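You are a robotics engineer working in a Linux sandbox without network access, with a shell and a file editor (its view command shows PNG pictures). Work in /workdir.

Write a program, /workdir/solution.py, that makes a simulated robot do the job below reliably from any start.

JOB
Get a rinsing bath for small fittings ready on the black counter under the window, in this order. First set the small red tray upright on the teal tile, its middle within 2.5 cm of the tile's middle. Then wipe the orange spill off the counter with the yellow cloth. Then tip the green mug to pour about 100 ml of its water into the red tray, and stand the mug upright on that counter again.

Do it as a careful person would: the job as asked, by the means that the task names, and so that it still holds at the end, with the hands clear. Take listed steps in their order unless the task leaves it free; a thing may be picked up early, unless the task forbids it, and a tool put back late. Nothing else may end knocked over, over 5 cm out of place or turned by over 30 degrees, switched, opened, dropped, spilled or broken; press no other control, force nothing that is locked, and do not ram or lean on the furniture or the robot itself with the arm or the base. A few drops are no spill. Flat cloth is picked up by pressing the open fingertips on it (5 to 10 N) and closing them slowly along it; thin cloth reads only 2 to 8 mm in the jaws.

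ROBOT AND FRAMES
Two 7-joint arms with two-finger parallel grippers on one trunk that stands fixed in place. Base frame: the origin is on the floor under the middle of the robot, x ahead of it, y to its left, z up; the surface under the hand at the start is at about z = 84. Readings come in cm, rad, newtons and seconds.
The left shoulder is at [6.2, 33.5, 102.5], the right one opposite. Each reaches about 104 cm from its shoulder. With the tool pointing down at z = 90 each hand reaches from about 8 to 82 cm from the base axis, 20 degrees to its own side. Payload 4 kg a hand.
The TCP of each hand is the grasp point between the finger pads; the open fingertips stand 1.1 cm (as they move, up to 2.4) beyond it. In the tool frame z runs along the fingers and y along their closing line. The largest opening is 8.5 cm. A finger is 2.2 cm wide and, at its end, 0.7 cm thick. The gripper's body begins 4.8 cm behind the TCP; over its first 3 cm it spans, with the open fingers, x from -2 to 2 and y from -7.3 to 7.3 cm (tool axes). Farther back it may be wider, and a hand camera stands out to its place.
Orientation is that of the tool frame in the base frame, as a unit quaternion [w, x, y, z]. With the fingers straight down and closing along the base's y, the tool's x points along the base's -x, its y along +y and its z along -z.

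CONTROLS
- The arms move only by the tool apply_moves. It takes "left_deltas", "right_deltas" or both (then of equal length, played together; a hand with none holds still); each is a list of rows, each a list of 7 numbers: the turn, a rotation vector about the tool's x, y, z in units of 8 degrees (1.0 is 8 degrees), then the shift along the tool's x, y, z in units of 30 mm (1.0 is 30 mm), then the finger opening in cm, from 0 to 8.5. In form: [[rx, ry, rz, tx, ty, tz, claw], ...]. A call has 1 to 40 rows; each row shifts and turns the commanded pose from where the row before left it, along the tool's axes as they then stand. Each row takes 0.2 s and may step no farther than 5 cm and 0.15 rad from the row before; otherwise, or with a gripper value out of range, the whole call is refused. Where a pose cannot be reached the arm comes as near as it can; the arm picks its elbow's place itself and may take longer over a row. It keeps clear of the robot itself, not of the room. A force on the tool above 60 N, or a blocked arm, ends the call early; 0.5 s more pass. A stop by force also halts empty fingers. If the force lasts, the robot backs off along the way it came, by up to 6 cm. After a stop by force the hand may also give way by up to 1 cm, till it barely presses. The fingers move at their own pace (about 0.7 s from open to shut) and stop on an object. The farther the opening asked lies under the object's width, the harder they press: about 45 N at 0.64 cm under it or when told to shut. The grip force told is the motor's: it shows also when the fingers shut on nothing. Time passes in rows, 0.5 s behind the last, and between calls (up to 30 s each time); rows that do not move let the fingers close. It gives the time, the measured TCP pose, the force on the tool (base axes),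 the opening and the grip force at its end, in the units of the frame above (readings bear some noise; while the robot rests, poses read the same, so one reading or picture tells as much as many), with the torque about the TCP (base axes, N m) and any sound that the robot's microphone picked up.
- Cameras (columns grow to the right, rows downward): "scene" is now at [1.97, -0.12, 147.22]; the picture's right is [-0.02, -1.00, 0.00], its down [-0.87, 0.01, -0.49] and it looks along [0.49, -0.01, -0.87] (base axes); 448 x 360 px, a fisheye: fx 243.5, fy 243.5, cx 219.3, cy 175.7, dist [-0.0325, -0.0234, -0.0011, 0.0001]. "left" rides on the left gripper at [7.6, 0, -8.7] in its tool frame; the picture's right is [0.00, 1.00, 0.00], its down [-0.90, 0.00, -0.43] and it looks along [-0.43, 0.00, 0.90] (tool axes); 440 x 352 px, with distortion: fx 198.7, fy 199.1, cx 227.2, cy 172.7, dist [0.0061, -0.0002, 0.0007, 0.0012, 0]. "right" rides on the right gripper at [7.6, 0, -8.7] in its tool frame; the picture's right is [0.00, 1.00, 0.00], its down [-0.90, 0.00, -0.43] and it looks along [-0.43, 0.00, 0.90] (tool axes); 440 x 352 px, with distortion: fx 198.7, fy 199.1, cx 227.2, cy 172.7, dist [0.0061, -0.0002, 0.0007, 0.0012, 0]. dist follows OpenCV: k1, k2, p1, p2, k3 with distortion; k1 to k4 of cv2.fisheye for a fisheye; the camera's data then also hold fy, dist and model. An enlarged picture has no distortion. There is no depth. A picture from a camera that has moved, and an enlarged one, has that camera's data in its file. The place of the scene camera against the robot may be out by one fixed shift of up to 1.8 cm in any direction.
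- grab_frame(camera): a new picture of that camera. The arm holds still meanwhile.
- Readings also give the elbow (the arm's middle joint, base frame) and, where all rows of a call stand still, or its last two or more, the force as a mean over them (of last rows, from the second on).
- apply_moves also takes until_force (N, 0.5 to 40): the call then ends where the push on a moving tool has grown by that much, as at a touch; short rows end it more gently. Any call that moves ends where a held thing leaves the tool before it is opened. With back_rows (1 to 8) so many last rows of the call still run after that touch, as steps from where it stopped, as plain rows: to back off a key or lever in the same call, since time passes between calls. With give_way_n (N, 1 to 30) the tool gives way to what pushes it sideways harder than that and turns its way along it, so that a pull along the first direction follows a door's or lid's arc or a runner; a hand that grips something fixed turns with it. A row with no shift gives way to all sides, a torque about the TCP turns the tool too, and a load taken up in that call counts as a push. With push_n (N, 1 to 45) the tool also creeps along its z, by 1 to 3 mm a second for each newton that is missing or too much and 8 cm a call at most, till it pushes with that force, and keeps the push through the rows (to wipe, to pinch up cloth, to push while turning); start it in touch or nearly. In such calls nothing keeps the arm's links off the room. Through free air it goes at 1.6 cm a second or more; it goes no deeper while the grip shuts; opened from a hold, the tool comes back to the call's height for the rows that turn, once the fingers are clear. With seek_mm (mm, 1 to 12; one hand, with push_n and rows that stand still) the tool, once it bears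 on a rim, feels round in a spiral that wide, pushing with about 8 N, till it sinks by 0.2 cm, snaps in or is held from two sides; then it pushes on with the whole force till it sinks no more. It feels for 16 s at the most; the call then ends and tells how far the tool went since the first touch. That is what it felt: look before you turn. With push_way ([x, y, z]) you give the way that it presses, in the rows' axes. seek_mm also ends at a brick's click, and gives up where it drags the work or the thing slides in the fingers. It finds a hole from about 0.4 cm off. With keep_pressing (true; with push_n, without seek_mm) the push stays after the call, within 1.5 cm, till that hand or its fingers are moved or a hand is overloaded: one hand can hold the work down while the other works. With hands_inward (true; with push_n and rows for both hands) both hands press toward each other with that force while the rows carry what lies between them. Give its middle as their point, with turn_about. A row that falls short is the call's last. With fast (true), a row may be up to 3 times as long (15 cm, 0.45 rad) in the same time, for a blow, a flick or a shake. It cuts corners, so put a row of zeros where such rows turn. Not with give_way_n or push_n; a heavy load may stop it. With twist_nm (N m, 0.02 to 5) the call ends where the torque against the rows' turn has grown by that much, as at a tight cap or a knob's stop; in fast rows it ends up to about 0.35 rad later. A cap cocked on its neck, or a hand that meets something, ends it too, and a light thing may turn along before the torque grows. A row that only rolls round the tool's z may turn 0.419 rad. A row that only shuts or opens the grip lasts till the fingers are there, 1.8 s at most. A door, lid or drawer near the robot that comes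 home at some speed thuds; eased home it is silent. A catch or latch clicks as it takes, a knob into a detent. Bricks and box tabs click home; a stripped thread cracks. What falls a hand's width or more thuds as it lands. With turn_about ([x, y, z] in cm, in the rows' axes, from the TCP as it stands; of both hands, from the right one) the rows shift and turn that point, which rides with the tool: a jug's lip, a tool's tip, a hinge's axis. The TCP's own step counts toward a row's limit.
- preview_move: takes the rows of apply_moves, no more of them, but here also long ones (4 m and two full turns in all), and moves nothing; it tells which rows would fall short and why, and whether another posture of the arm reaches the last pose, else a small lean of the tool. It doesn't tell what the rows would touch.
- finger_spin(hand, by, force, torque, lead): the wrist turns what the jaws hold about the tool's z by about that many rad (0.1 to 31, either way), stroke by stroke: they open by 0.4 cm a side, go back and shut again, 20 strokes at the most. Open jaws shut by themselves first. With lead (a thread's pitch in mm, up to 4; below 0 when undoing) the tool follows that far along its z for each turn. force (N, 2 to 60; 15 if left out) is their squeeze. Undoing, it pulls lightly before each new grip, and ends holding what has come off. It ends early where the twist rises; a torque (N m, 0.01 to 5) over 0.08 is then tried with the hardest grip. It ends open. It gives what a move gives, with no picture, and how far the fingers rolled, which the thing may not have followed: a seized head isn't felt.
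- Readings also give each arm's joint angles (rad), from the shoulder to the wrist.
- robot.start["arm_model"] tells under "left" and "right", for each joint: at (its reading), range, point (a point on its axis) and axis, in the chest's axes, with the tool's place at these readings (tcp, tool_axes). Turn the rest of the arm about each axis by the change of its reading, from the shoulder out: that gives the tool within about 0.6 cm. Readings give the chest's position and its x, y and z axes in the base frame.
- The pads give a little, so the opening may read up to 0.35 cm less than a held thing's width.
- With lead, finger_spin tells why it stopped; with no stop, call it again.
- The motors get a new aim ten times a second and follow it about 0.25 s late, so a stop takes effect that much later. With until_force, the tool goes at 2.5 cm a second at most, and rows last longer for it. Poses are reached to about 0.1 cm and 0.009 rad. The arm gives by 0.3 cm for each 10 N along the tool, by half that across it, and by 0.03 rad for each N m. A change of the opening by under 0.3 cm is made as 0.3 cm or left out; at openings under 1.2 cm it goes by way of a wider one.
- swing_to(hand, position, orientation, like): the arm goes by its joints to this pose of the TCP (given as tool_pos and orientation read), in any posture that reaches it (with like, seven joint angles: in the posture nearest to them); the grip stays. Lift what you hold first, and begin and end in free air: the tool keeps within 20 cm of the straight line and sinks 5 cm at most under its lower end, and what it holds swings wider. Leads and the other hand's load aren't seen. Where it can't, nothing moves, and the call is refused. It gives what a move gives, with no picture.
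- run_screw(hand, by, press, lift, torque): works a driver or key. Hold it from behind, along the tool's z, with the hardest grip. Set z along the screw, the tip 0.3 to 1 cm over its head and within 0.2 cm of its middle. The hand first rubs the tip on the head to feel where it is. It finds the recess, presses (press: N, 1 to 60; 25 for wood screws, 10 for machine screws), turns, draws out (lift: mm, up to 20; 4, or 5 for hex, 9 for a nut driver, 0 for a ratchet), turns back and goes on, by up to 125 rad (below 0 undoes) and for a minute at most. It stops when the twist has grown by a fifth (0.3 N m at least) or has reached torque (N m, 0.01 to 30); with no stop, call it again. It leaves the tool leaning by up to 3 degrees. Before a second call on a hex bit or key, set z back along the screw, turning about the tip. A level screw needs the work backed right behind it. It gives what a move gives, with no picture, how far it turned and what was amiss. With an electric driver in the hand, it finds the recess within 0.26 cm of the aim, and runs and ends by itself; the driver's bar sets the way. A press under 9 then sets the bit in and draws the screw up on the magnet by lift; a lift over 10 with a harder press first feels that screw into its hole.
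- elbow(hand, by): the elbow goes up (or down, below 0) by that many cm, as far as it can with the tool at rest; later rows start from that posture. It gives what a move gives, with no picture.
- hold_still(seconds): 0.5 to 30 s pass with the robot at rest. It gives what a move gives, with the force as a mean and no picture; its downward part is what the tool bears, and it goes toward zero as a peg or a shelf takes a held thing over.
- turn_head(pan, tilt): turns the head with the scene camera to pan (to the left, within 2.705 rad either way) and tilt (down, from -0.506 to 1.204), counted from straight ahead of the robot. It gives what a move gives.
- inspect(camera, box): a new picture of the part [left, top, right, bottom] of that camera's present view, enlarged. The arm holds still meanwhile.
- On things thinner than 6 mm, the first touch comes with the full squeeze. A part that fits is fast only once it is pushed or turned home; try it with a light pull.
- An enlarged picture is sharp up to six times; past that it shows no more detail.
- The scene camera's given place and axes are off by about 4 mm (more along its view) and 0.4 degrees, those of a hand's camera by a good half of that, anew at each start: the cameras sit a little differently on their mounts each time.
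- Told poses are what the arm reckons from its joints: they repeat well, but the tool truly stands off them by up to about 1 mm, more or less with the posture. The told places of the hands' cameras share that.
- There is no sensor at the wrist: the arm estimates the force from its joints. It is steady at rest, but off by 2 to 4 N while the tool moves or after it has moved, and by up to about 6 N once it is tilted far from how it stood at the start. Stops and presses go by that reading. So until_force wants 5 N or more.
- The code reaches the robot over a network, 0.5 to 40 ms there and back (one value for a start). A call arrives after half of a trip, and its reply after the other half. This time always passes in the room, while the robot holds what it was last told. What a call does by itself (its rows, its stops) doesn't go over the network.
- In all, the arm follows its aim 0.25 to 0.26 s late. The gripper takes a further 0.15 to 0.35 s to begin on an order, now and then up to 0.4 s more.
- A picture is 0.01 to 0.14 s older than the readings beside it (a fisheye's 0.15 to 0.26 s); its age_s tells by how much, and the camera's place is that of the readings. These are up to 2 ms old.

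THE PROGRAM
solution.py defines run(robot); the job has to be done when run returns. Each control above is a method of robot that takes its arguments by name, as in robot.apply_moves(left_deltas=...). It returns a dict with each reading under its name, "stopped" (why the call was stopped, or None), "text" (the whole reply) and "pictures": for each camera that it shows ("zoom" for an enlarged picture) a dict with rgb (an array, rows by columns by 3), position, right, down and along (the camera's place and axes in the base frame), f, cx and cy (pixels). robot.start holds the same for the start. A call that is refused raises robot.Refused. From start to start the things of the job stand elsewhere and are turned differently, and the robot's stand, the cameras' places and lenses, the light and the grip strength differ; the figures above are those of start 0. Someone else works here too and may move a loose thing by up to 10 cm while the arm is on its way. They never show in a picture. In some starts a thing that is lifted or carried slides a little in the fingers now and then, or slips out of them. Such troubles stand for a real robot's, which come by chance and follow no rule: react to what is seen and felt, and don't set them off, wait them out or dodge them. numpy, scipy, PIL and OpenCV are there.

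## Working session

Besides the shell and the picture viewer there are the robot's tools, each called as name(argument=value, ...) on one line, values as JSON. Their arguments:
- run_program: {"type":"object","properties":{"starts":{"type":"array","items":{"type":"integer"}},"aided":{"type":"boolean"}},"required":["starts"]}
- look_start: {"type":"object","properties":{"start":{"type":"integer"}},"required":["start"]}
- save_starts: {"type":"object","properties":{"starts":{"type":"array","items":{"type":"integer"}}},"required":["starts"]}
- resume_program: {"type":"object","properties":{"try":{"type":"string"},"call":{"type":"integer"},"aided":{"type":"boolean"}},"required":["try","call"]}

Start 0 reads:
clock: 0.0
left_tool_pos: [54.03, 4.94, 108.56]
left_orientation: [-0.001, 0.0, 1.0, 0.0]
left_contact_force: [0.0, 0.0, 0.0]
left_ft_torque: [0.0, 0.0, 0.0]
left_gripper_width: 8.52
left_gripper_force: 0.0
left_joint angles: [0.414, 0.635, -0.267, 0.859, 0.157, 1.667, 2.525]
left_elbow: [29.0, 23.51, 136.5]
right_tool_pos: [46.92, -41.57, 110.7]
right_orientation: [0.0, 0.0, 1.0, 0.0]
right_contact_force: [0.0, 0.0, 0.0]
right_ft_torque: [0.0, 0.0, 0.0]
right_gripper_width: 8.52
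right_gripper_force: 0.0
right_joint angles: [0.616, 0.428, 1.297, 1.4, -0.412, 1.614, -2.506]
right_elbow: [21.31, -23.39, 140.51]
chest position: [0.0, -0.0, 102.49]
chest axes: [[1.0, -0.0002, 0.0], [0.0002, 1.0, 0.0], [0.0, 0.0, 1.0]]
head pan, tilt: [-0.016, 1.054]
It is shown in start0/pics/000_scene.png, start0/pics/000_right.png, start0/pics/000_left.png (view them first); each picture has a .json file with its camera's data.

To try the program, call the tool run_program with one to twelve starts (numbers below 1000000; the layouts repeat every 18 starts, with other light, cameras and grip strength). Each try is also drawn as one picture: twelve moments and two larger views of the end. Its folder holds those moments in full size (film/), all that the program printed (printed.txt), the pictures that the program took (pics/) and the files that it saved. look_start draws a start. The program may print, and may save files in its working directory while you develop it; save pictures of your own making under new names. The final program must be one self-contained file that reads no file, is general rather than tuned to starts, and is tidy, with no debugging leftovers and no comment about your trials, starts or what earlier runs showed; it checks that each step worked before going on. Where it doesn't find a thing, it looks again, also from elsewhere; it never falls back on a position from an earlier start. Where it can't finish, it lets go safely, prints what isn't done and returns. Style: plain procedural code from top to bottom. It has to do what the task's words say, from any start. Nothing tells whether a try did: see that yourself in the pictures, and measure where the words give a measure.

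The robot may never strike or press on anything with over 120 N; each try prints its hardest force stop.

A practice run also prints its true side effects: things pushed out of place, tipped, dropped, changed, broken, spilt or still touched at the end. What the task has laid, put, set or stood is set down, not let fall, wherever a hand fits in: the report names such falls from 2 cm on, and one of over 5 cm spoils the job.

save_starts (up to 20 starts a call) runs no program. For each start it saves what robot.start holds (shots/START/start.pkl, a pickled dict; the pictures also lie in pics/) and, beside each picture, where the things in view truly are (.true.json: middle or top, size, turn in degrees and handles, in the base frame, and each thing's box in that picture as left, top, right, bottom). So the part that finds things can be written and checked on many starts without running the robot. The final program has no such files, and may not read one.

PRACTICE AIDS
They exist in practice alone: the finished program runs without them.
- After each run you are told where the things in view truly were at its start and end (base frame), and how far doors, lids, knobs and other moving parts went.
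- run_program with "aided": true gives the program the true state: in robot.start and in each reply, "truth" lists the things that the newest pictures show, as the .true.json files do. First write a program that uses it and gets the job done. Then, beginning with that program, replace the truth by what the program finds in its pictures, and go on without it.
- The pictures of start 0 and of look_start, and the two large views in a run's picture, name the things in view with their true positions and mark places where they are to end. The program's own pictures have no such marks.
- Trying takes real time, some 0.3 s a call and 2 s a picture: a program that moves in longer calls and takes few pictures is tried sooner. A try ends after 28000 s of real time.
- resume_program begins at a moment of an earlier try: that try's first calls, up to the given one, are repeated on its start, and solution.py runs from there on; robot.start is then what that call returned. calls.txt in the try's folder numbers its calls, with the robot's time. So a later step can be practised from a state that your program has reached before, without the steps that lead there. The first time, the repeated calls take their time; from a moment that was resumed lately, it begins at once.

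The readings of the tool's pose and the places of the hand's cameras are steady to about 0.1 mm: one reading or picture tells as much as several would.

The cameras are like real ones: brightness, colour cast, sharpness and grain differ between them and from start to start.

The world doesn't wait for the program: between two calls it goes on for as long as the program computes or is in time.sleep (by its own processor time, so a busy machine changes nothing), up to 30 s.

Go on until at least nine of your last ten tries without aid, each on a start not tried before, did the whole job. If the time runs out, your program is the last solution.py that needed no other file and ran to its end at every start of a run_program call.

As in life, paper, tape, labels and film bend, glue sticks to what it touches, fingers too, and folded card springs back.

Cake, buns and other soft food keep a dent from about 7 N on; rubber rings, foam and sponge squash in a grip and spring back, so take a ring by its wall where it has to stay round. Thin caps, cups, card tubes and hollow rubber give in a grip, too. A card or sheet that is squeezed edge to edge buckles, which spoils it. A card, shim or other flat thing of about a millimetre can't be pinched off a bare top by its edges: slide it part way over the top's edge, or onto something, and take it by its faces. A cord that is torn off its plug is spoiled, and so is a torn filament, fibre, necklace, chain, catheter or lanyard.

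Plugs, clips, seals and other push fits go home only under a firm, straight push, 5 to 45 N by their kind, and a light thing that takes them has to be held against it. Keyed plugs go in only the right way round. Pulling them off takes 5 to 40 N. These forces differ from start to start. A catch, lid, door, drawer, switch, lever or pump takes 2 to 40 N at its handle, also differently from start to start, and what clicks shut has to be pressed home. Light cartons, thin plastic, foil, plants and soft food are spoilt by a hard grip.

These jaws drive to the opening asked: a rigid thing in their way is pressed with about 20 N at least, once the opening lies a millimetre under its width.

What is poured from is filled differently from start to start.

```bash
cd /workdir; ls -laR . | head -50; cat start0/pics/*.json; nproc; python3 -c "import cv2, scipy, numpy; print(cv2.__version__, scipy.__version__, numpy.__version__)"
```

```text
.:
total 16
drwxr-xr-x  4 agent agent 4096 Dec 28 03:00 .
drwxr-xr-x 22 root  root  4096 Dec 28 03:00 ..
drwxr-xr-x  2 agent agent 4096 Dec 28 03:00 pics
drwxr-xr-x  3 agent agent 4096 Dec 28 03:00 start0

./pics:
total 8
drwxr-xr-x 2 agent agent 4096 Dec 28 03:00 .
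drwxr-xr-x 4 agent agent 4096 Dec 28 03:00 ..

./start0:
total 12
drwxr-xr-x 3 agent agent 4096 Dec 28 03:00 .
drwxr-xr-x 4 agent agent 4096 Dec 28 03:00 ..
drwxr-xr-x 2 agent agent 4096 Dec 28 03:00 pics

./start0/pics:
total 688
drwxr-xr-x 2 agent agent   4096 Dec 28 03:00 .
drwxr-xr-x 3 agent agent   4096 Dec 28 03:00 ..
-rw-r--r-- 1 agent agent    269 Jan  1  1970 000_left.json
-rw-r--r-- 1 agent agent 222263 Jan  1  1970 000_left.png
-rw-r--r-- 1 agent agent    273 Jan  1  1970 000_right.json
-rw-r--r-- 1 agent agent 218820 Jan  1  1970 000_right.png
-rw-r--r-- 1 agent agent    274 Jan  1  1970 000_scene.json
-rw-r--r-- 1 agent agent 237439 Jan  1  1970 000_scene.png
{"position": [46.45, 4.88, 117.3], "right": [-0.0029, 1.0, -0.0009], "down": [0.9039, 0.003, 0.4277], "along": [0.4277, 0.0004, -0.9039], "f": 198.7, "cx": 227.2, "cy": 172.7, "fy": 199.1, "dist": [0.0061, -0.0002, 0.0007, 0.0012, 0], "model": "radial", "age_s": 0.041}{"position": [39.39, -41.48, 119.36], "right": [-0.0022, 1.0, -0.0009], "down": [0.9027, 0.0024, 0.4303], "along": [0.4303, 0.0002, -0.9027], "f": 198.7, "cx": 227.2, "cy": 172.7, "fy": 199.1, "dist": [0.0061, -0.0002, 0.0007, 0.0012, 0], "model": "radial", "age_s": 0.023}{"position": [1.97, -0.12, 147.22], "right": [-0.0157, -0.9999, 0.0], "down": [-0.8694, 0.0136, -0.4939], "along": [0.4938, -0.0077, -0.8695], "f": 243.5, "cx": 219.3, "cy": 175.7, "fy": 243.5, "dist": [-0.0325, -0.0234, -0.0011, 0.0001], "model": "fisheye", "age_s": 0.188}2
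4.12.0 1.16.1 2.3.5
```

View /workdir/start0/pics/000_scene.png

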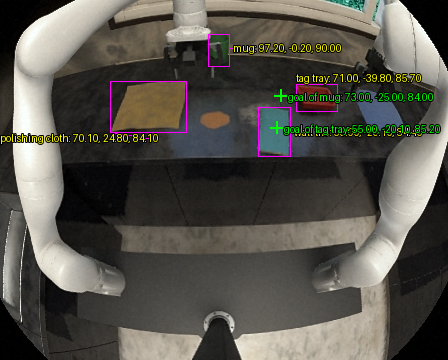

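View /workdir/start0/pics/000_right.png

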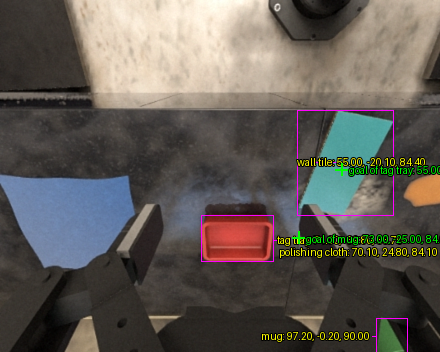

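View /workdir/start0/pics/000_left.png

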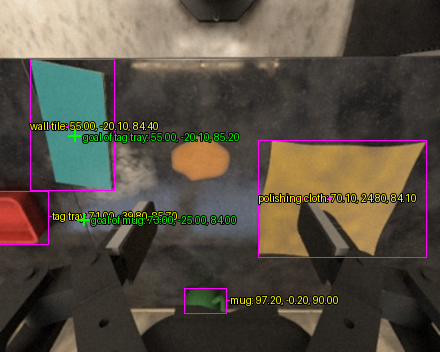

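save_starts(starts=[0,1,2,3,4,5,6,7,8,9,10,11,12,13,14,15,16,17])

```text
shots/0: start.pkl, pics/000_scene.true.json, pics/000_right.true.json, pics/000_left.true.json
shots/1: start.pkl, pics/000_scene.true.json, pics/000_right.true.json, pics/000_left.true.json
shots/2: start.pkl, pics/000_scene.true.json, pics/000_right.true.json, pics/000_left.true.json
shots/3: start.pkl, pics/000_scene.true.json, pics/000_right.true.json, pics/000_left.true.json
shots/4: start.pkl, pics/000_scene.true.json, pics/000_right.true.json, pics/000_left.true.json
shots/5: start.pkl, pics/000_scene.true.json, pics/000_right.true.json, pics/000_left.true.json
shots/6: start.pkl, pics/000_scene.true.json, pics/000_right.true.json, pics/000_left.true.json
shots/7: start.pkl, pics/000_scene.true.json, pics/000_right.true.json, pics/000_left.true.json
shots/8: start.pkl, pics/000_scene.true.json, pics/000_right.true.json, pics/000_left.true.json
shots/9: start.pkl, pics/000_scene.true.json, pics/000_right.true.json, pics/000_left.true.json
shots/10: start.pkl, pics/000_scene.true.json, pics/000_right.true.json, pics/000_left.true.json
shots/11: start.pkl, pics/000_scene.true.json, pics/000_right.true.json, pics/000_left.true.json
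shots/12: start.pkl, pics/000_scene.true.json, pics/000_right.true.json, pics/000_left.true.json
shots/13: start.pkl, pics/000_scene.true.json, pics/000_right.true.json, pics/000_left.true.json
shots/14: start.pkl, pics/000_scene.true.json, pics/000_right.true.json, pics/000_left.true.json
shots/15: start.pkl, pics/000_scene.true.json, pics/000_right.true.json, pics/000_left.true.json
shots/16: start.pkl, pics/000_scene.true.json, pics/000_right.true.json, pics/000_left.true.json
shots/17: start.pkl, pics/000_scene.true.json, pics/000_right.true.json, pics/000_left.true.json
```

look_start(start=1)

```text
clock: 0.0
left_tool_pos: [36.36, 9.67, 115.38]
left_orientation: [0.0, 0.0, 1.0, 0.0]
left_contact_force: [0.0, 0.0, 0.0]
left_ft_torque: [0.0, 0.0, 0.0]
left_gripper_width: 8.51
left_gripper_force: 0.0
left_joint angles: [0.625, 0.168, -0.035, 1.33, 0.005, 1.646, 2.484]
left_elbow: [12.0, 29.39, 144.01]
right_tool_pos: [24.79, -62.02, 116.4]
right_orientation: [0.0, 0.0, 1.0, 0.0]
right_contact_force: [0.0, 0.0, 0.0]
right_ft_torque: [0.0, 0.0, 0.0]
right_gripper_width: 8.51
right_gripper_force: 0.1
right_joint angles: [-0.981, 0.079, 0.023, 1.401, -0.002, 1.663, -2.138]
right_elbow: [7.39, -35.99, 144.39]
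chest position: [-0.01, 0.01, 102.47]
chest axes: [[1.0, -0.0002, 0.0], [0.0002, 1.0, 0.0], [0.0, 0.0, 1.0]]
head pan, tilt: [0.344, 0.588]
pictures: runs/002_start1/pics/000_scene.png, runs/002_start1/pics/000_right.png, runs/002_start1/pics/000_left.png
```

```bash
cd /workdir; cat shots/0/pics/000_scene.true.json; echo; python3 -c "
import pickle
s=pickle.load(open('shots/0/start.pkl','rb'))
for k,v in s.items():
    if k=='pictures':
        for c,p in v.items(): print(c,{a:(b if a!='rgb' else b.shape) for a,b in p.items()})
    else: print(k,repr(v))
"
```

```text
{"time_s": 0.0, "things": [{"name": "tag tray", "centre": [71.0, -39.8, 85.7], "size": [14.0, 10.0, 3.5], "yaw": -90.0, "tilt": 0, "foot_top_z": [84.0, 87.5], "box": [296, 84, 337, 111]}, {"name": "wall tile", "centre": [55.0, -20.1, 84.4], "size": [20.0, 10.0, 0.9], "yaw": 170.0, "tilt": 0, "foot_top_z": [84.0, 84.9], "box": [258, 107, 290, 156]}, {"name": "polishing cloth", "centre": [70.1, 24.8, 84.1], "corners": [[82.7, 11.7, 84.1], [83.1, 37.8, 84.1], [56.8, 38.5, 84.1], [56.4, 12.5, 84.1]], "top_z": 84.3, "own_corners": [[56.8, 38.5, 84.1], [56.4, 12.5, 84.1], [82.7, 11.7, 84.1], [83.1, 37.8, 84.1]], "lies_open": 1.0, "box": [110, 81, 186, 132]}, {"name": "mug", "centre": [97.2, -0.2, 90.0], "size": [14.3, 10.0, 12.0], "yaw": -40.0, "tilt": 0, "foot_top_z": [84.0, 96.0], "box": [208, 34, 229, 66]}, {"name": "window counter", "top": [73.0, -25.0, 84.0], "size": [160.0, 52.0], "yaw": -90.0}]}
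stopped None
text 'clock: 0.0\nleft_tool_pos: [54.03, 4.94, 108.56]\nleft_orientation: [-0.001, 0.0, 1.0, 0.0]\nleft_contact_force: [0.0, 0.0, 0.0]\nleft_ft_torque: [0.0, 0.0, 0.0]\nleft_gripper_width: 8.52\nleft_gripper_force: 0.0\nleft_joint angles: [0.414, 0.635, -0.267, 0.859, 0.157, 1.667, 2.525]\nleft_elbow: [29.0, 23.51, 136.5]\nright_tool_pos: [46.92, -41.57, 110.7]\nright_orientation: [0.0, 0.0, 1.0, 0.0]\nright_contact_force: [0.0, 0.0, 0.0]\nright_ft_torque: [0.0, 0.0, 0.0]\nright_gripper_width: 8.52\nright_gripper_force: 0.0\nright_joint angles: [0.616, 0.428, 1.297, 1.4, -0.412, 1.614, -2.506]\nright_elbow: [21.31, -23.39, 140.51]\nchest position: [0.0, -0.0, 102.49]\nchest axes: [[1.0, -0.0002, 0.0], [0.0002, 1.0, 0.0], [0.0, 0.0, 1.0]]\nhead pan, tilt: [-0.016, 1.054]'
clock 0.0
left_tool_pos [54.03, 4.94, 108.56]
left_orientation [-0.001, 0.0, 1.0, 0.0]
left_contact_force [0.0, 0.0, 0.0]
left_ft_torque [0.0, 0.0, 0.0]
left_gripper_width 8.52
left_gripper_force 0.0
left_joint angles [0.414, 0.635, -0.267, 0.859, 0.157, 1.667, 2.525]
left_elbow [29.0, 23.51, 136.5]
right_tool_pos [46.92, -41.57, 110.7]
right_orientation [0.0, 0.0, 1.0, 0.0]
right_contact_force [0.0, 0.0, 0.0]
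right_ft_torque [0.0, 0.0, 0.0]
right_gripper_width 8.52
right_gripper_force 0.0
right_joint angles [0.616, 0.428, 1.297, 1.4, -0.412, 1.614, -2.506]
right_elbow [21.31, -23.39, 140.51]
chest position [0.0, -0.0, 102.49]
chest axes [[1.0, -0.0002, 0.0], [0.0002, 1.0, 0.0], [0.0, 0.0, 1.0]]
head pan, tilt [-0.016, 1.054]
scene {'position': array([ 1.9700e+00, -1.2000e-01,  1.4722e+02]), 'right': array([-0.0157, -0.9999,  0.    ]), 'down': array([-0.8694,  0.0136, -0.4939]), 'along': array([ 0.4938, -0.0077, -0.8695]), 'f': 243.5, 'cx': 219.3, 'cy': 175.7, 'fy': 243.5, 'dist': array([-0.0325, -0.0234, -0.0011,  0.0001]), 'model': 'fisheye', 'age_s': 0.188, 'rgb': (360, 448, 3)}
right {'position': array([ 39.39, -41.48, 119.36]), 'right': array([-2.2e-03,  1.0e+00, -9.0e-04]), 'down': array([0.9027, 0.0024, 0.4303]), 'along': array([ 4.303e-01,  2.000e-04, -9.027e-01]), 'f': 198.7, 'cx': 227.2, 'cy': 172.7, 'fy': 199.1, 'dist': array([ 0.0061, -0.0002,  0.0007,  0.0012,  0.    ]), 'model': 'radial', 'age_s': 0.023, 'rgb': (352, 440, 3)}
left {'position': array([ 46.45,   4.88, 117.3 ]), 'right': array([-2.9e-03,  1.0e+00, -9.0e-04]), 'down': array([0.9039, 0.003 , 0.4277]), 'along': array([ 4.277e-01,  4.000e-04, -9.039e-01]), 'f': 198.7, 'cx': 227.2, 'cy': 172.7, 'fy': 199.1, 'dist': array([ 0.0061, -0.0002,  0.0007,  0.0012,  0.    ]), 'model': 'radial', 'age_s': 0.041, 'rgb': (352, 440, 3)}
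arm_model {'left': {'at': [0.41312, 0.63478, -0.26791, 0.85783, 0.15725, 1.66714, 2.52497], 'range': [[-3.05433, 3.05433], [-2.19911, 2.19911], [-3.05433, 3.05433], [0.03491, 2.53073], [-3.05433, 3.05433], [-2.04204, 2.04204], [-3.05433, 3.05433]], 'point': [[6.0, 33.0, -12.84], [6.22, 33.49, 0.0], [17.9, 29.07, 16.94], [28.95, 23.55, 33.98], [45.52, 11.06, 36.04], [54.12, 4.96, 37.04], [54.07, 4.95, 20.29]], 'axis': [[0.0, 0.0, -1.0], [0.4015, 0.9159, 0.0], [0.5431, -0.2381, 0.8052], [0.5823, 0.7976, -0.157], [0.8128, -0.5749, 0.0941], [0.5775, 0.8164, -0.0011], [-0.0023, 0.0003, -1.0]], 'slides': [False, False, False, False, False, False, False], 'tcp': [54.04, 4.95, 6.09], 'tool_axes': [[-1.0, -0.0009, 0.0023], [-0.0009, 1.0, 0.0003], [-0.0023, 0.0003, -1.0]]}, 'right': {'at': [0.61558, 0.42778, 1.29608, 1.39975, -0.41172, 1.61495, -2.50594], 'range': [[-3.05433, 3.05433], [-2.19911, 2.19911], [-3.05433, 3.05433], [0.03491, 2.53073], [-3.05433, 3.05433], [-2.04204, 2.04204], [-3.05433, 3.05433]], 'point': [[6.0, -33.0, -12.84], [6.31, -33.44, 0.0], [13.8, -28.92, 19.14], [21.28, -23.42, 38.03], [38.4, -35.32, 38.69], [46.92, -41.58, 39.16], [46.94, -41.56, 22.42]], 'axis': [[0.0, 0.0, 1.0], [-0.5775, 0.8164, 0.0], [-0.3387, -0.2395, -0.9099], [0.5584, 0.7272, -0.3993], [-0.8039, 0.5931, -0.044], [0.5936, 0.8047, 0.0005], [-0.0002, -0.0005, 1.0]], 'slides': [False, False, False, False, False, False, False], 'tcp': [46.94, -41.55, 8.21], 'tool_axes': [[-1.0, 0.0, -0.0002], [0.0, 1.0, 0.0005], [0.0002, 0.0005, -1.0]]}}
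```

```bash
cd /workdir; mkdir -p viz; python3 -c "
from PIL import Image, ImageDraw
for cam in ['scene','left','right']:
  for part in range(2):
    W=Image.new('RGB',(448*3,360*3))
    for k in range(9):
        i=part*9+k
        im=Image.open(f'shots/{i}/pics/000_{cam}.png'); ImageDraw.Draw(im).text((5,5),str(i),fill=(255,255,0))
        W.paste(im,(448*(k%3),360*(k//3)))
    W.save(f'viz/m_{cam}{part}.png')
"
python3 -c "
import json,pickle
for i in range(18):
    s=pickle.load(open(f'shots/{i}/start.pkl','rb'))
    d={}
    for c in ['scene','left','right']:
        t=json.load(open(f'shots/{i}/pics/000_{c}.true.json'))
        if isinstance(t,dict): t=t.get('things',t)
        for o in t:
            d[o['name']]=o
    print(i,s['left_tool_pos'],s['right_tool_pos'],s['head pan, tilt'])
    for k,o in d.items(): print('    ',{a:b for a,b in o.items() if a!='box'})
"
```

```text
0 [54.03, 4.94, 108.56] [46.92, -41.57, 110.7] [-0.016, 1.054]
     {'name': 'tag tray', 'centre': [71.0, -39.8, 85.7], 'size': [14.0, 10.0, 3.5], 'yaw': -90.0, 'tilt': 0, 'foot_top_z': [84.0, 87.5]}
     {'name': 'wall tile', 'centre': [55.0, -20.1, 84.4], 'size': [20.0, 10.0, 0.9], 'yaw': 170.0, 'tilt': 0, 'foot_top_z': [84.0, 84.9]}
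     {'name': 'polishing cloth', 'centre': [70.1, 24.8, 84.1], 'corners': [[82.7, 11.7, 84.1], [83.1, 37.8, 84.1], [56.8, 38.5, 84.1], [56.4, 12.5, 84.1]], 'top_z': 84.3, 'own_corners': [[56.8, 38.5, 84.1], [56.4, 12.5, 84.1], [82.7, 11.7, 84.1], [83.1, 37.8, 84.1]], 'lies_open': 1.0}
     {'name': 'mug', 'centre': [97.2, -0.2, 90.0], 'size': [14.3, 10.0, 12.0], 'yaw': -40.0, 'tilt': 0, 'foot_top_z': [84.0, 96.0]}
     {'name': 'window counter', 'top': [73.0, -25.0, 84.0], 'size': [160.0, 52.0], 'yaw': -90.0}
1 [36.36, 9.67, 115.38] [24.79, -62.02, 116.4] [0.344, 0.588]
     {'name': 'tag tray', 'centre': [74.2, -42.3, 85.7], 'size': [14.0, 10.0, 3.5], 'yaw': -90.0, 'tilt': 0, 'foot_top_z': [84.0, 87.5]}
     {'name': 'wall tile', 'centre': [45.6, -19.0, 84.4], 'size': [20.0, 10.0, 0.9], 'yaw': 123.0, 'tilt': 0, 'foot_top_z': [84.0, 84.9]}
     {'name': 'polishing cloth', 'centre': [60.1, 29.9, 84.1], 'corners': [[72.7, 16.7, 84.1], [73.1, 42.8, 84.1], [46.8, 43.5, 84.1], [46.4, 17.5, 84.1]], 'top_z': 84.3, 'own_corners': [[46.8, 43.5, 84.1], [46.4, 17.5, 84.1], [72.7, 16.7, 84.1], [73.1, 42.8, 84.1]], 'lies_open': 1.0}
     {'name': 'mug', 'centre': [85.5, 0.9, 90.0], 'size': [14.3, 10.0, 12.0], 'yaw': 130.0, 'tilt': 0, 'foot_top_z': [84.0, 96.0]}
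     {'name': 'window counter', 'top': [63.0, -20.0, 84.0], 'size': [160.0, 52.0], 'yaw': -90.0}
2 [36.55, 9.03, 117.77] [38.96, -24.44, 113.7] [-0.113, 0.932]
     {'name': 'tag tray', 'centre': [82.8, -24.9, 85.7], 'size': [14.0, 10.0, 3.5], 'yaw': -90.0, 'tilt': 0, 'foot_top_z': [84.0, 87.5]}
     {'name': 'wall tile', 'centre': [65.1, -25.0, 84.4], 'size': [20.0, 10.0, 0.9], 'yaw': 73.0, 'tilt': 0, 'foot_top_z': [84.0, 84.9]}
     {'name': 'polishing cloth', 'centre': [70.1, 24.8, 84.1], 'corners': [[82.7, 11.7, 84.1], [83.1, 37.8, 84.1], [56.8, 38.5, 84.1], [56.4, 12.5, 84.1]], 'top_z': 84.3, 'own_corners': [[56.8, 38.5, 84.1], [56.4, 12.5, 84.1], [82.7, 11.7, 84.1], [83.1, 37.8, 84.1]], 'lies_open': 1.0}
     {'name': 'mug', 'centre': [77.7, 2.7, 90.0], 'size': [14.3, 10.0, 12.0], 'yaw': 32.0, 'tilt': 0, 'foot_top_z': [84.0, 96.0]}
     {'name': 'window counter', 'top': [73.0, -25.0, 84.0], 'size': [160.0, 52.0], 'yaw': -90.0}
3 [45.24, 8.21, 108.59] [37.29, -27.04, 113.19] [-0.105, 0.693]
     {'name': 'tag tray', 'centre': [75.6, -34.4, 85.7], 'size': [14.0, 10.0, 3.5], 'yaw': -90.0, 'tilt': 0, 'foot_top_z': [84.0, 87.5]}
     {'name': 'wall tile', 'centre': [34.9, -31.8, 84.4], 'size': [20.0, 10.0, 0.9], 'yaw': 136.0, 'tilt': 0, 'foot_top_z': [84.0, 84.9]}
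     {'name': 'polishing cloth', 'centre': [50.1, 39.9, 84.1], 'corners': [[62.7, 26.7, 84.1], [63.1, 52.8, 84.1], [36.8, 53.5, 84.1], [36.4, 27.5, 84.1]], 'top_z': 84.3, 'own_corners': [[36.8, 53.5, 84.1], [36.4, 27.5, 84.1], [62.7, 26.7, 84.1], [63.1, 52.8, 84.1]], 'lies_open': 1.0}
     {'name': 'mug', 'centre': [68.5, 1.5, 90.0], 'size': [14.3, 10.0, 12.0], 'yaw': 50.0, 'tilt': 0, 'foot_top_z': [84.0, 96.0]}
     {'name': 'window counter', 'top': [53.0, -10.0, 84.0], 'size': [160.0, 52.0], 'yaw': -90.0}
4 [43.88, 13.75, 112.68] [27.05, -60.51, 113.06] [-0.061, 1.147]
     {'name': 'tag tray', 'centre': [80.1, -35.2, 85.7], 'size': [14.0, 10.0, 3.5], 'yaw': -90.0, 'tilt': 0, 'foot_top_z': [84.0, 87.5]}
     {'name': 'wall tile', 'centre': [36.7, -31.8, 84.4], 'size': [20.0, 10.0, 0.9], 'yaw': -176.0, 'tilt': 0, 'foot_top_z': [84.0, 84.9]}
     {'name': 'polishing cloth', 'centre': [55.1, 44.9, 84.1], 'corners': [[67.7, 31.7, 84.1], [68.1, 57.8, 84.1], [41.8, 58.5, 84.1], [41.4, 32.5, 84.1]], 'top_z': 84.3, 'own_corners': [[41.8, 58.5, 84.1], [41.4, 32.5, 84.1], [67.7, 31.7, 84.1], [68.1, 57.8, 84.1]], 'lies_open': 1.0}
     {'name': 'mug', 'centre': [62.9, 5.7, 90.0], 'size': [14.3, 10.0, 12.0], 'yaw': 146.0, 'tilt': 0, 'foot_top_z': [84.0, 96.0]}
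     {'name': 'window counter', 'top': [58.0, -5.0, 84.0], 'size': [160.0, 52.0], 'yaw': -90.0}
     {'name': 'counter cloth', 'centre': [55.1, -55.2, 84.1], 'corners': [[67.7, -68.3, 84.1], [68.0, -42.2, 84.1], [41.8, -41.5, 84.1], [41.4, -67.5, 84.1]], 'top_z': 84.1, 'own_corners': [[41.8, -41.5, 84.1], [41.4, -67.5, 84.1], [67.7, -68.3, 84.1], [68.0, -42.2, 84.1]], 'lies_open': 1.0}
5 [46.01, -0.38, 117.73] [43.73, -43.73, 112.29] [-0.148, 0.62]
     {'name': 'tag tray', 'centre': [61.6, -55.8, 85.7], 'size': [14.0, 10.0, 3.5], 'yaw': -90.0, 'tilt': 0, 'foot_top_z': [84.0, 87.5]}
     {'name': 'wall tile', 'centre': [56.1, -32.7, 84.4], 'size': [20.0, 10.0, 0.9], 'yaw': 41.0, 'tilt': 0, 'foot_top_z': [84.0, 84.9]}
     {'name': 'polishing cloth', 'centre': [70.1, 19.8, 84.1], 'corners': [[82.7, 6.7, 84.1], [83.1, 32.8, 84.1], [56.8, 33.5, 84.1], [56.4, 7.5, 84.1]], 'top_z': 84.3, 'own_corners': [[56.8, 33.5, 84.1], [56.4, 7.5, 84.1], [82.7, 6.7, 84.1], [83.1, 32.8, 84.1]], 'lies_open': 1.0}
     {'name': 'mug', 'centre': [96.4, -12.9, 90.0], 'size': [14.3, 10.0, 12.0], 'yaw': 145.0, 'tilt': 0, 'foot_top_z': [84.0, 96.0]}
     {'name': 'window counter', 'top': [73.0, -30.0, 84.0], 'size': [160.0, 52.0], 'yaw': -90.0}
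6 [36.96, 6.97, 118.42] [37.12, -27.08, 119.9] [0.003, 0.709]
     {'name': 'tag tray', 'centre': [84.6, -25.8, 85.7], 'size': [14.0, 10.0, 3.5], 'yaw': -90.0, 'tilt': 0, 'foot_top_z': [84.0, 87.5]}
     {'name': 'wall tile', 'centre': [41.8, -37.4, 84.4], 'size': [20.0, 10.0, 0.9], 'yaw': -119.0, 'tilt': 0, 'foot_top_z': [84.0, 84.9]}
     {'name': 'polishing cloth', 'centre': [60.1, 29.9, 84.1], 'corners': [[72.7, 16.7, 84.1], [73.1, 42.8, 84.1], [46.8, 43.5, 84.1], [46.4, 17.5, 84.1]], 'top_z': 84.3, 'own_corners': [[46.8, 43.5, 84.1], [46.4, 17.5, 84.1], [72.7, 16.7, 84.1], [73.1, 42.8, 84.1]], 'lies_open': 1.0}
     {'name': 'mug', 'centre': [51.1, -10.2, 90.0], 'size': [14.3, 10.0, 12.0], 'yaw': 61.0, 'tilt': 0, 'foot_top_z': [84.0, 96.0]}
     {'name': 'window counter', 'top': [63.0, -20.0, 84.0], 'size': [160.0, 52.0], 'yaw': -90.0}
7 [45.73, 5.11, 114.97] [43.4, -32.68, 111.55] [0.367, 0.866]
     {'name': 'tag tray', 'centre': [87.7, -45.0, 85.7], 'size': [14.0, 10.0, 3.5], 'yaw': -90.0, 'tilt': 0, 'foot_top_z': [84.0, 87.5]}
     {'name': 'wall tile', 'centre': [46.1, -33.3, 84.4], 'size': [20.0, 10.0, 0.9], 'yaw': -21.0, 'tilt': 0, 'foot_top_z': [84.0, 84.9]}
     {'name': 'polishing cloth', 'centre': [60.1, 29.9, 84.1], 'corners': [[72.7, 16.7, 84.1], [73.1, 42.8, 84.1], [46.8, 43.5, 84.1], [46.4, 17.5, 84.1]], 'top_z': 84.3, 'own_corners': [[46.8, 43.5, 84.1], [46.4, 17.5, 84.1], [72.7, 16.7, 84.1], [73.1, 42.8, 84.1]], 'lies_open': 1.0}
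     {'name': 'mug', 'centre': [83.1, -10.9, 90.0], 'size': [14.3, 10.0, 12.0], 'yaw': 137.0, 'tilt': 0, 'foot_top_z': [84.0, 96.0]}
     {'name': 'window counter', 'top': [63.0, -20.0, 84.0], 'size': [160.0, 52.0], 'yaw': -90.0}
8 [46.02, 0.64, 117.58] [23.21, -62.88, 117.01] [0.199, 0.77]
     {'name': 'tag tray', 'centre': [74.9, -46.1, 85.7], 'size': [14.0, 10.0, 3.5], 'yaw': -90.0, 'tilt': 0, 'foot_top_z': [84.0, 87.5]}
     {'name': 'wall tile', 'centre': [58.0, -29.2, 84.4], 'size': [20.0, 10.0, 0.9], 'yaw': 175.0, 'tilt': 0, 'foot_top_z': [84.0, 84.9]}
     {'name': 'polishing cloth', 'centre': [60.1, 24.9, 84.1], 'corners': [[72.7, 11.7, 84.1], [73.1, 37.8, 84.1], [46.8, 38.5, 84.1], [46.4, 12.5, 84.1]], 'top_z': 84.3, 'own_corners': [[46.8, 38.5, 84.1], [46.4, 12.5, 84.1], [72.7, 11.7, 84.1], [73.1, 37.8, 84.1]], 'lies_open': 1.0}
     {'name': 'mug', 'centre': [65.2, -5.7, 90.0], 'size': [14.3, 10.0, 12.0], 'yaw': 156.0, 'tilt': 0, 'foot_top_z': [84.0, 96.0]}
     {'name': 'window counter', 'top': [63.0, -25.0, 84.0], 'size': [160.0, 52.0], 'yaw': -90.0}
9 [53.99, 6.17, 108.63] [33.92, -31.02, 116.72] [0.164, 0.756]
     {'name': 'tag tray', 'centre': [82.1, -28.4, 85.7], 'size': [14.0, 10.0, 3.5], 'yaw': -90.0, 'tilt': 0, 'foot_top_z': [84.0, 87.5]}
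     {'name': 'wall tile', 'centre': [49.3, -48.2, 84.4], 'size': [20.0, 10.0, 0.9], 'yaw': 131.0, 'tilt': 0, 'foot_top_z': [84.0, 84.9]}
     {'name': 'polishing cloth', 'centre': [60.1, 24.9, 84.1], 'corners': [[72.7, 11.7, 84.1], [73.1, 37.8, 84.1], [46.8, 38.5, 84.1], [46.4, 12.5, 84.1]], 'top_z': 84.3, 'own_corners': [[46.8, 38.5, 84.1], [46.4, 12.5, 84.1], [72.7, 11.7, 84.1], [73.1, 37.8, 84.1]], 'lies_open': 1.0}
     {'name': 'mug', 'centre': [80.6, -14.0, 90.0], 'size': [14.3, 10.0, 12.0], 'yaw': -9.0, 'tilt': 0, 'foot_top_z': [84.0, 96.0]}
     {'name': 'window counter', 'top': [63.0, -25.0, 84.0], 'size': [160.0, 52.0], 'yaw': -90.0}
10 [36.96, 6.77, 117.67] [28.41, -59.14, 116.97] [0.075, 1.045]
     {'name': 'tag tray', 'centre': [80.6, -33.7, 85.7], 'size': [14.0, 10.0, 3.5], 'yaw': -90.0, 'tilt': 0, 'foot_top_z': [84.0, 87.5]}
     {'name': 'wall tile', 'centre': [63.4, -8.5, 84.4], 'size': [20.0, 10.0, 0.9], 'yaw': 95.0, 'tilt': 0, 'foot_top_z': [84.0, 84.9]}
     {'name': 'polishing cloth', 'centre': [60.1, 24.9, 84.1], 'corners': [[72.7, 11.7, 84.1], [73.1, 37.8, 84.1], [46.8, 38.5, 84.1], [46.4, 12.5, 84.1]], 'top_z': 84.3, 'own_corners': [[46.8, 38.5, 84.1], [46.4, 12.5, 84.1], [72.7, 11.7, 84.1], [73.1, 37.8, 84.1]], 'lies_open': 1.0}
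     {'name': 'mug', 'centre': [83.9, 21.5, 90.0], 'size': [14.3, 10.0, 12.0], 'yaw': -174.0, 'tilt': 0, 'foot_top_z': [84.0, 96.0]}
     {'name': 'window counter', 'top': [63.0, -25.0, 84.0], 'size': [160.0, 52.0], 'yaw': -90.0}
11 [35.19, 13.31, 118.58] [29.44, -58.28, 116.03] [-0.061, 0.922]
     {'name': 'tag tray', 'centre': [74.8, -35.7, 85.7], 'size': [14.0, 10.0, 3.5], 'yaw': -90.0, 'tilt': 0, 'foot_top_z': [84.0, 87.5]}
     {'name': 'wall tile', 'centre': [37.5, 7.2, 84.4], 'size': [20.0, 10.0, 0.9], 'yaw': -128.0, 'tilt': 0, 'foot_top_z': [84.0, 84.9]}
     {'name': 'polishing cloth', 'centre': [50.1, 49.9, 84.1], 'corners': [[62.7, 36.7, 84.1], [63.1, 62.8, 84.1], [36.8, 63.5, 84.1], [36.4, 37.5, 84.1]], 'top_z': 84.3, 'own_corners': [[36.8, 63.5, 84.1], [36.4, 37.5, 84.1], [62.7, 36.7, 84.1], [63.1, 62.8, 84.1]], 'lies_open': 1.0}
     {'name': 'mug', 'centre': [57.6, 2.6, 90.0], 'size': [14.3, 10.0, 12.0], 'yaw': -162.0, 'tilt': 0, 'foot_top_z': [84.0, 96.0]}
     {'name': 'window counter', 'top': [53.0, 0.0, 84.0], 'size': [160.0, 52.0], 'yaw': -90.0}
     {'name': 'counter cloth', 'centre': [50.1, -50.1, 84.1], 'corners': [[62.7, -63.3, 84.1], [63.0, -37.2, 84.1], [36.8, -36.5, 84.1], [36.4, -62.5, 84.1]], 'top_z': 84.1, 'own_corners': [[36.8, -36.5, 84.1], [36.4, -62.5, 84.1], [62.7, -63.3, 84.1], [63.0, -37.2, 84.1]], 'lies_open': 1.0}
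12 [34.69, 14.65, 116.58] [34.11, -15.85, 118.02] [0.119, 0.829]
     {'name': 'tag tray', 'centre': [78.3, -14.4, 85.7], 'size': [14.0, 10.0, 3.5], 'yaw': -90.0, 'tilt': 0, 'foot_top_z': [84.0, 87.5]}
     {'name': 'wall tile', 'centre': [43.9, -34.1, 84.4], 'size': [20.0, 10.0, 0.9], 'yaw': 49.0, 'tilt': 0, 'foot_top_z': [84.0, 84.9]}
     {'name': 'polishing cloth', 'centre': [60.1, 29.9, 84.1], 'corners': [[72.7, 16.7, 84.1], [73.1, 42.8, 84.1], [46.8, 43.5, 84.1], [46.4, 17.5, 84.1]], 'top_z': 84.3, 'own_corners': [[46.8, 43.5, 84.1], [46.4, 17.5, 84.1], [72.7, 16.7, 84.1], [73.1, 42.8, 84.1]], 'lies_open': 1.0}
     {'name': 'mug', 'centre': [80.3, 4.6, 90.0], 'size': [14.3, 10.0, 12.0], 'yaw': 117.0, 'tilt': 0, 'foot_top_z': [84.0, 96.0]}
     {'name': 'window counter', 'top': [63.0, -20.0, 84.0], 'size': [160.0, 52.0], 'yaw': -90.0}
13 [54.32, -1.96, 108.63] [46.3, -46.44, 111.07] [-0.014, 0.86]
     {'name': 'tag tray', 'centre': [70.8, -46.3, 85.7], 'size': [14.0, 10.0, 3.5], 'yaw': -90.0, 'tilt': 0, 'foot_top_z': [84.0, 87.5]}
     {'name': 'wall tile', 'centre': [50.0, -29.3, 84.4], 'size': [20.0, 10.0, 0.9], 'yaw': -160.0, 'tilt': 0, 'foot_top_z': [84.0, 84.9]}
     {'name': 'polishing cloth', 'centre': [65.1, 19.8, 84.1], 'corners': [[77.7, 6.7, 84.1], [78.1, 32.8, 84.1], [51.8, 33.5, 84.1], [51.4, 7.5, 84.1]], 'top_z': 84.3, 'own_corners': [[51.8, 33.5, 84.1], [51.4, 7.5, 84.1], [77.7, 6.7, 84.1], [78.1, 32.8, 84.1]], 'lies_open': 1.0}
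     {'name': 'mug', 'centre': [92.5, -37.2, 90.0], 'size': [14.3, 10.0, 12.0], 'yaw': 94.0, 'tilt': 0, 'foot_top_z': [84.0, 96.0]}
     {'name': 'window counter', 'top': [68.0, -30.0, 84.0], 'size': [160.0, 52.0], 'yaw': -90.0}
14 [36.16, 10.16, 117.95] [39.99, -22.7, 116.25] [-0.023, 1.108]
     {'name': 'tag tray', 'centre': [88.4, -23.3, 85.7], 'size': [14.0, 10.0, 3.5], 'yaw': -90.0, 'tilt': 0, 'foot_top_z': [84.0, 87.5]}
     {'name': 'wall tile', 'centre': [67.4, -19.6, 84.4], 'size': [20.0, 10.0, 0.9], 'yaw': 129.0, 'tilt': 0, 'foot_top_z': [84.0, 84.9]}
     {'name': 'polishing cloth', 'centre': [65.1, 24.8, 84.1], 'corners': [[77.7, 11.7, 84.1], [78.1, 37.8, 84.1], [51.8, 38.5, 84.1], [51.4, 12.5, 84.1]], 'top_z': 84.3, 'own_corners': [[51.8, 38.5, 84.1], [51.4, 12.5, 84.1], [77.7, 11.7, 84.1], [78.1, 37.8, 84.1]], 'lies_open': 1.0}
     {'name': 'mug', 'centre': [91.1, 12.0, 90.0], 'size': [14.3, 10.0, 12.0], 'yaw': -24.0, 'tilt': 0, 'foot_top_z': [84.0, 96.0]}
     {'name': 'window counter', 'top': [68.0, -25.0, 84.0], 'size': [160.0, 52.0], 'yaw': -90.0}
15 [37.38, 4.73, 121.35] [32.25, -32.76, 120.47] [-0.264, 0.799]
     {'name': 'tag tray', 'centre': [76.4, -39.9, 85.7], 'size': [14.0, 10.0, 3.5], 'yaw': -90.0, 'tilt': 0, 'foot_top_z': [84.0, 87.5]}
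     {'name': 'wall tile', 'centre': [54.1, -51.9, 84.4], 'size': [20.0, 10.0, 0.9], 'yaw': -113.0, 'tilt': 0, 'foot_top_z': [84.0, 84.9]}
     {'name': 'polishing cloth', 'centre': [60.1, 19.9, 84.1], 'corners': [[72.7, 6.7, 84.1], [73.1, 32.8, 84.1], [46.8, 33.5, 84.1], [46.4, 7.5, 84.1]], 'top_z': 84.3, 'own_corners': [[46.8, 33.5, 84.1], [46.4, 7.5, 84.1], [72.7, 6.7, 84.1], [73.1, 32.8, 84.1]], 'lies_open': 1.0}
     {'name': 'mug', 'centre': [73.2, -11.6, 90.0], 'size': [14.3, 10.0, 12.0], 'yaw': -59.0, 'tilt': 0, 'foot_top_z': [84.0, 96.0]}
     {'name': 'window counter', 'top': [63.0, -30.0, 84.0], 'size': [160.0, 52.0], 'yaw': -90.0}
16 [35.1, 13.54, 117.15] [33.74, -16.57, 118.72] [0.208, 1.086]
     {'name': 'tag tray', 'centre': [69.1, -3.4, 85.7], 'size': [14.0, 10.0, 3.5], 'yaw': -90.0, 'tilt': 0, 'foot_top_z': [84.0, 87.5]}
     {'name': 'wall tile', 'centre': [70.3, -32.9, 84.4], 'size': [20.0, 10.0, 0.9], 'yaw': -114.0, 'tilt': 0, 'foot_top_z': [84.0, 84.9]}
     {'name': 'polishing cloth', 'centre': [65.1, 29.8, 84.1], 'corners': [[77.7, 16.7, 84.1], [78.1, 42.8, 84.1], [51.8, 43.5, 84.1], [51.4, 17.5, 84.1]], 'top_z': 84.3, 'own_corners': [[51.8, 43.5, 84.1], [51.4, 17.5, 84.1], [77.7, 16.7, 84.1], [78.1, 42.8, 84.1]], 'lies_open': 1.0}
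     {'name': 'mug', 'centre': [88.9, -3.8, 90.0], 'size': [14.3, 10.0, 12.0], 'yaw': 44.0, 'tilt': 0, 'foot_top_z': [84.0, 96.0]}
     {'name': 'window counter', 'top': [68.0, -20.0, 84.0], 'size': [160.0, 52.0], 'yaw': -90.0}
17 [54.21, 3.62, 112.76] [24.45, -62.52, 115.62] [0.283, 1.201]
     {'name': 'tag tray', 'centre': [76.8, -43.2, 85.7], 'size': [14.0, 10.0, 3.5], 'yaw': -90.0, 'tilt': 0, 'foot_top_z': [84.0, 87.5]}
     {'name': 'wall tile', 'centre': [57.2, -35.8, 84.4], 'size': [20.0, 10.0, 0.9], 'yaw': 133.0, 'tilt': 0, 'foot_top_z': [84.0, 84.9]}
     {'name': 'polishing cloth', 'centre': [65.1, 29.8, 84.1], 'corners': [[77.7, 16.7, 84.1], [78.1, 42.8, 84.1], [51.8, 43.5, 84.1], [51.4, 17.5, 84.1]], 'top_z': 84.3, 'own_corners': [[51.8, 43.5, 84.1], [51.4, 17.5, 84.1], [77.7, 16.7, 84.1], [78.1, 42.8, 84.1]], 'lies_open': 1.0}
     {'name': 'mug', 'centre': [69.7, -2.0, 90.0], 'size': [14.3, 10.0, 12.0], 'yaw': -44.0, 'tilt': 0, 'foot_top_z': [84.0, 96.0]}
     {'name': 'window counter', 'top': [68.0, -20.0, 84.0], 'size': [160.0, 52.0], 'yaw': -90.0}
```

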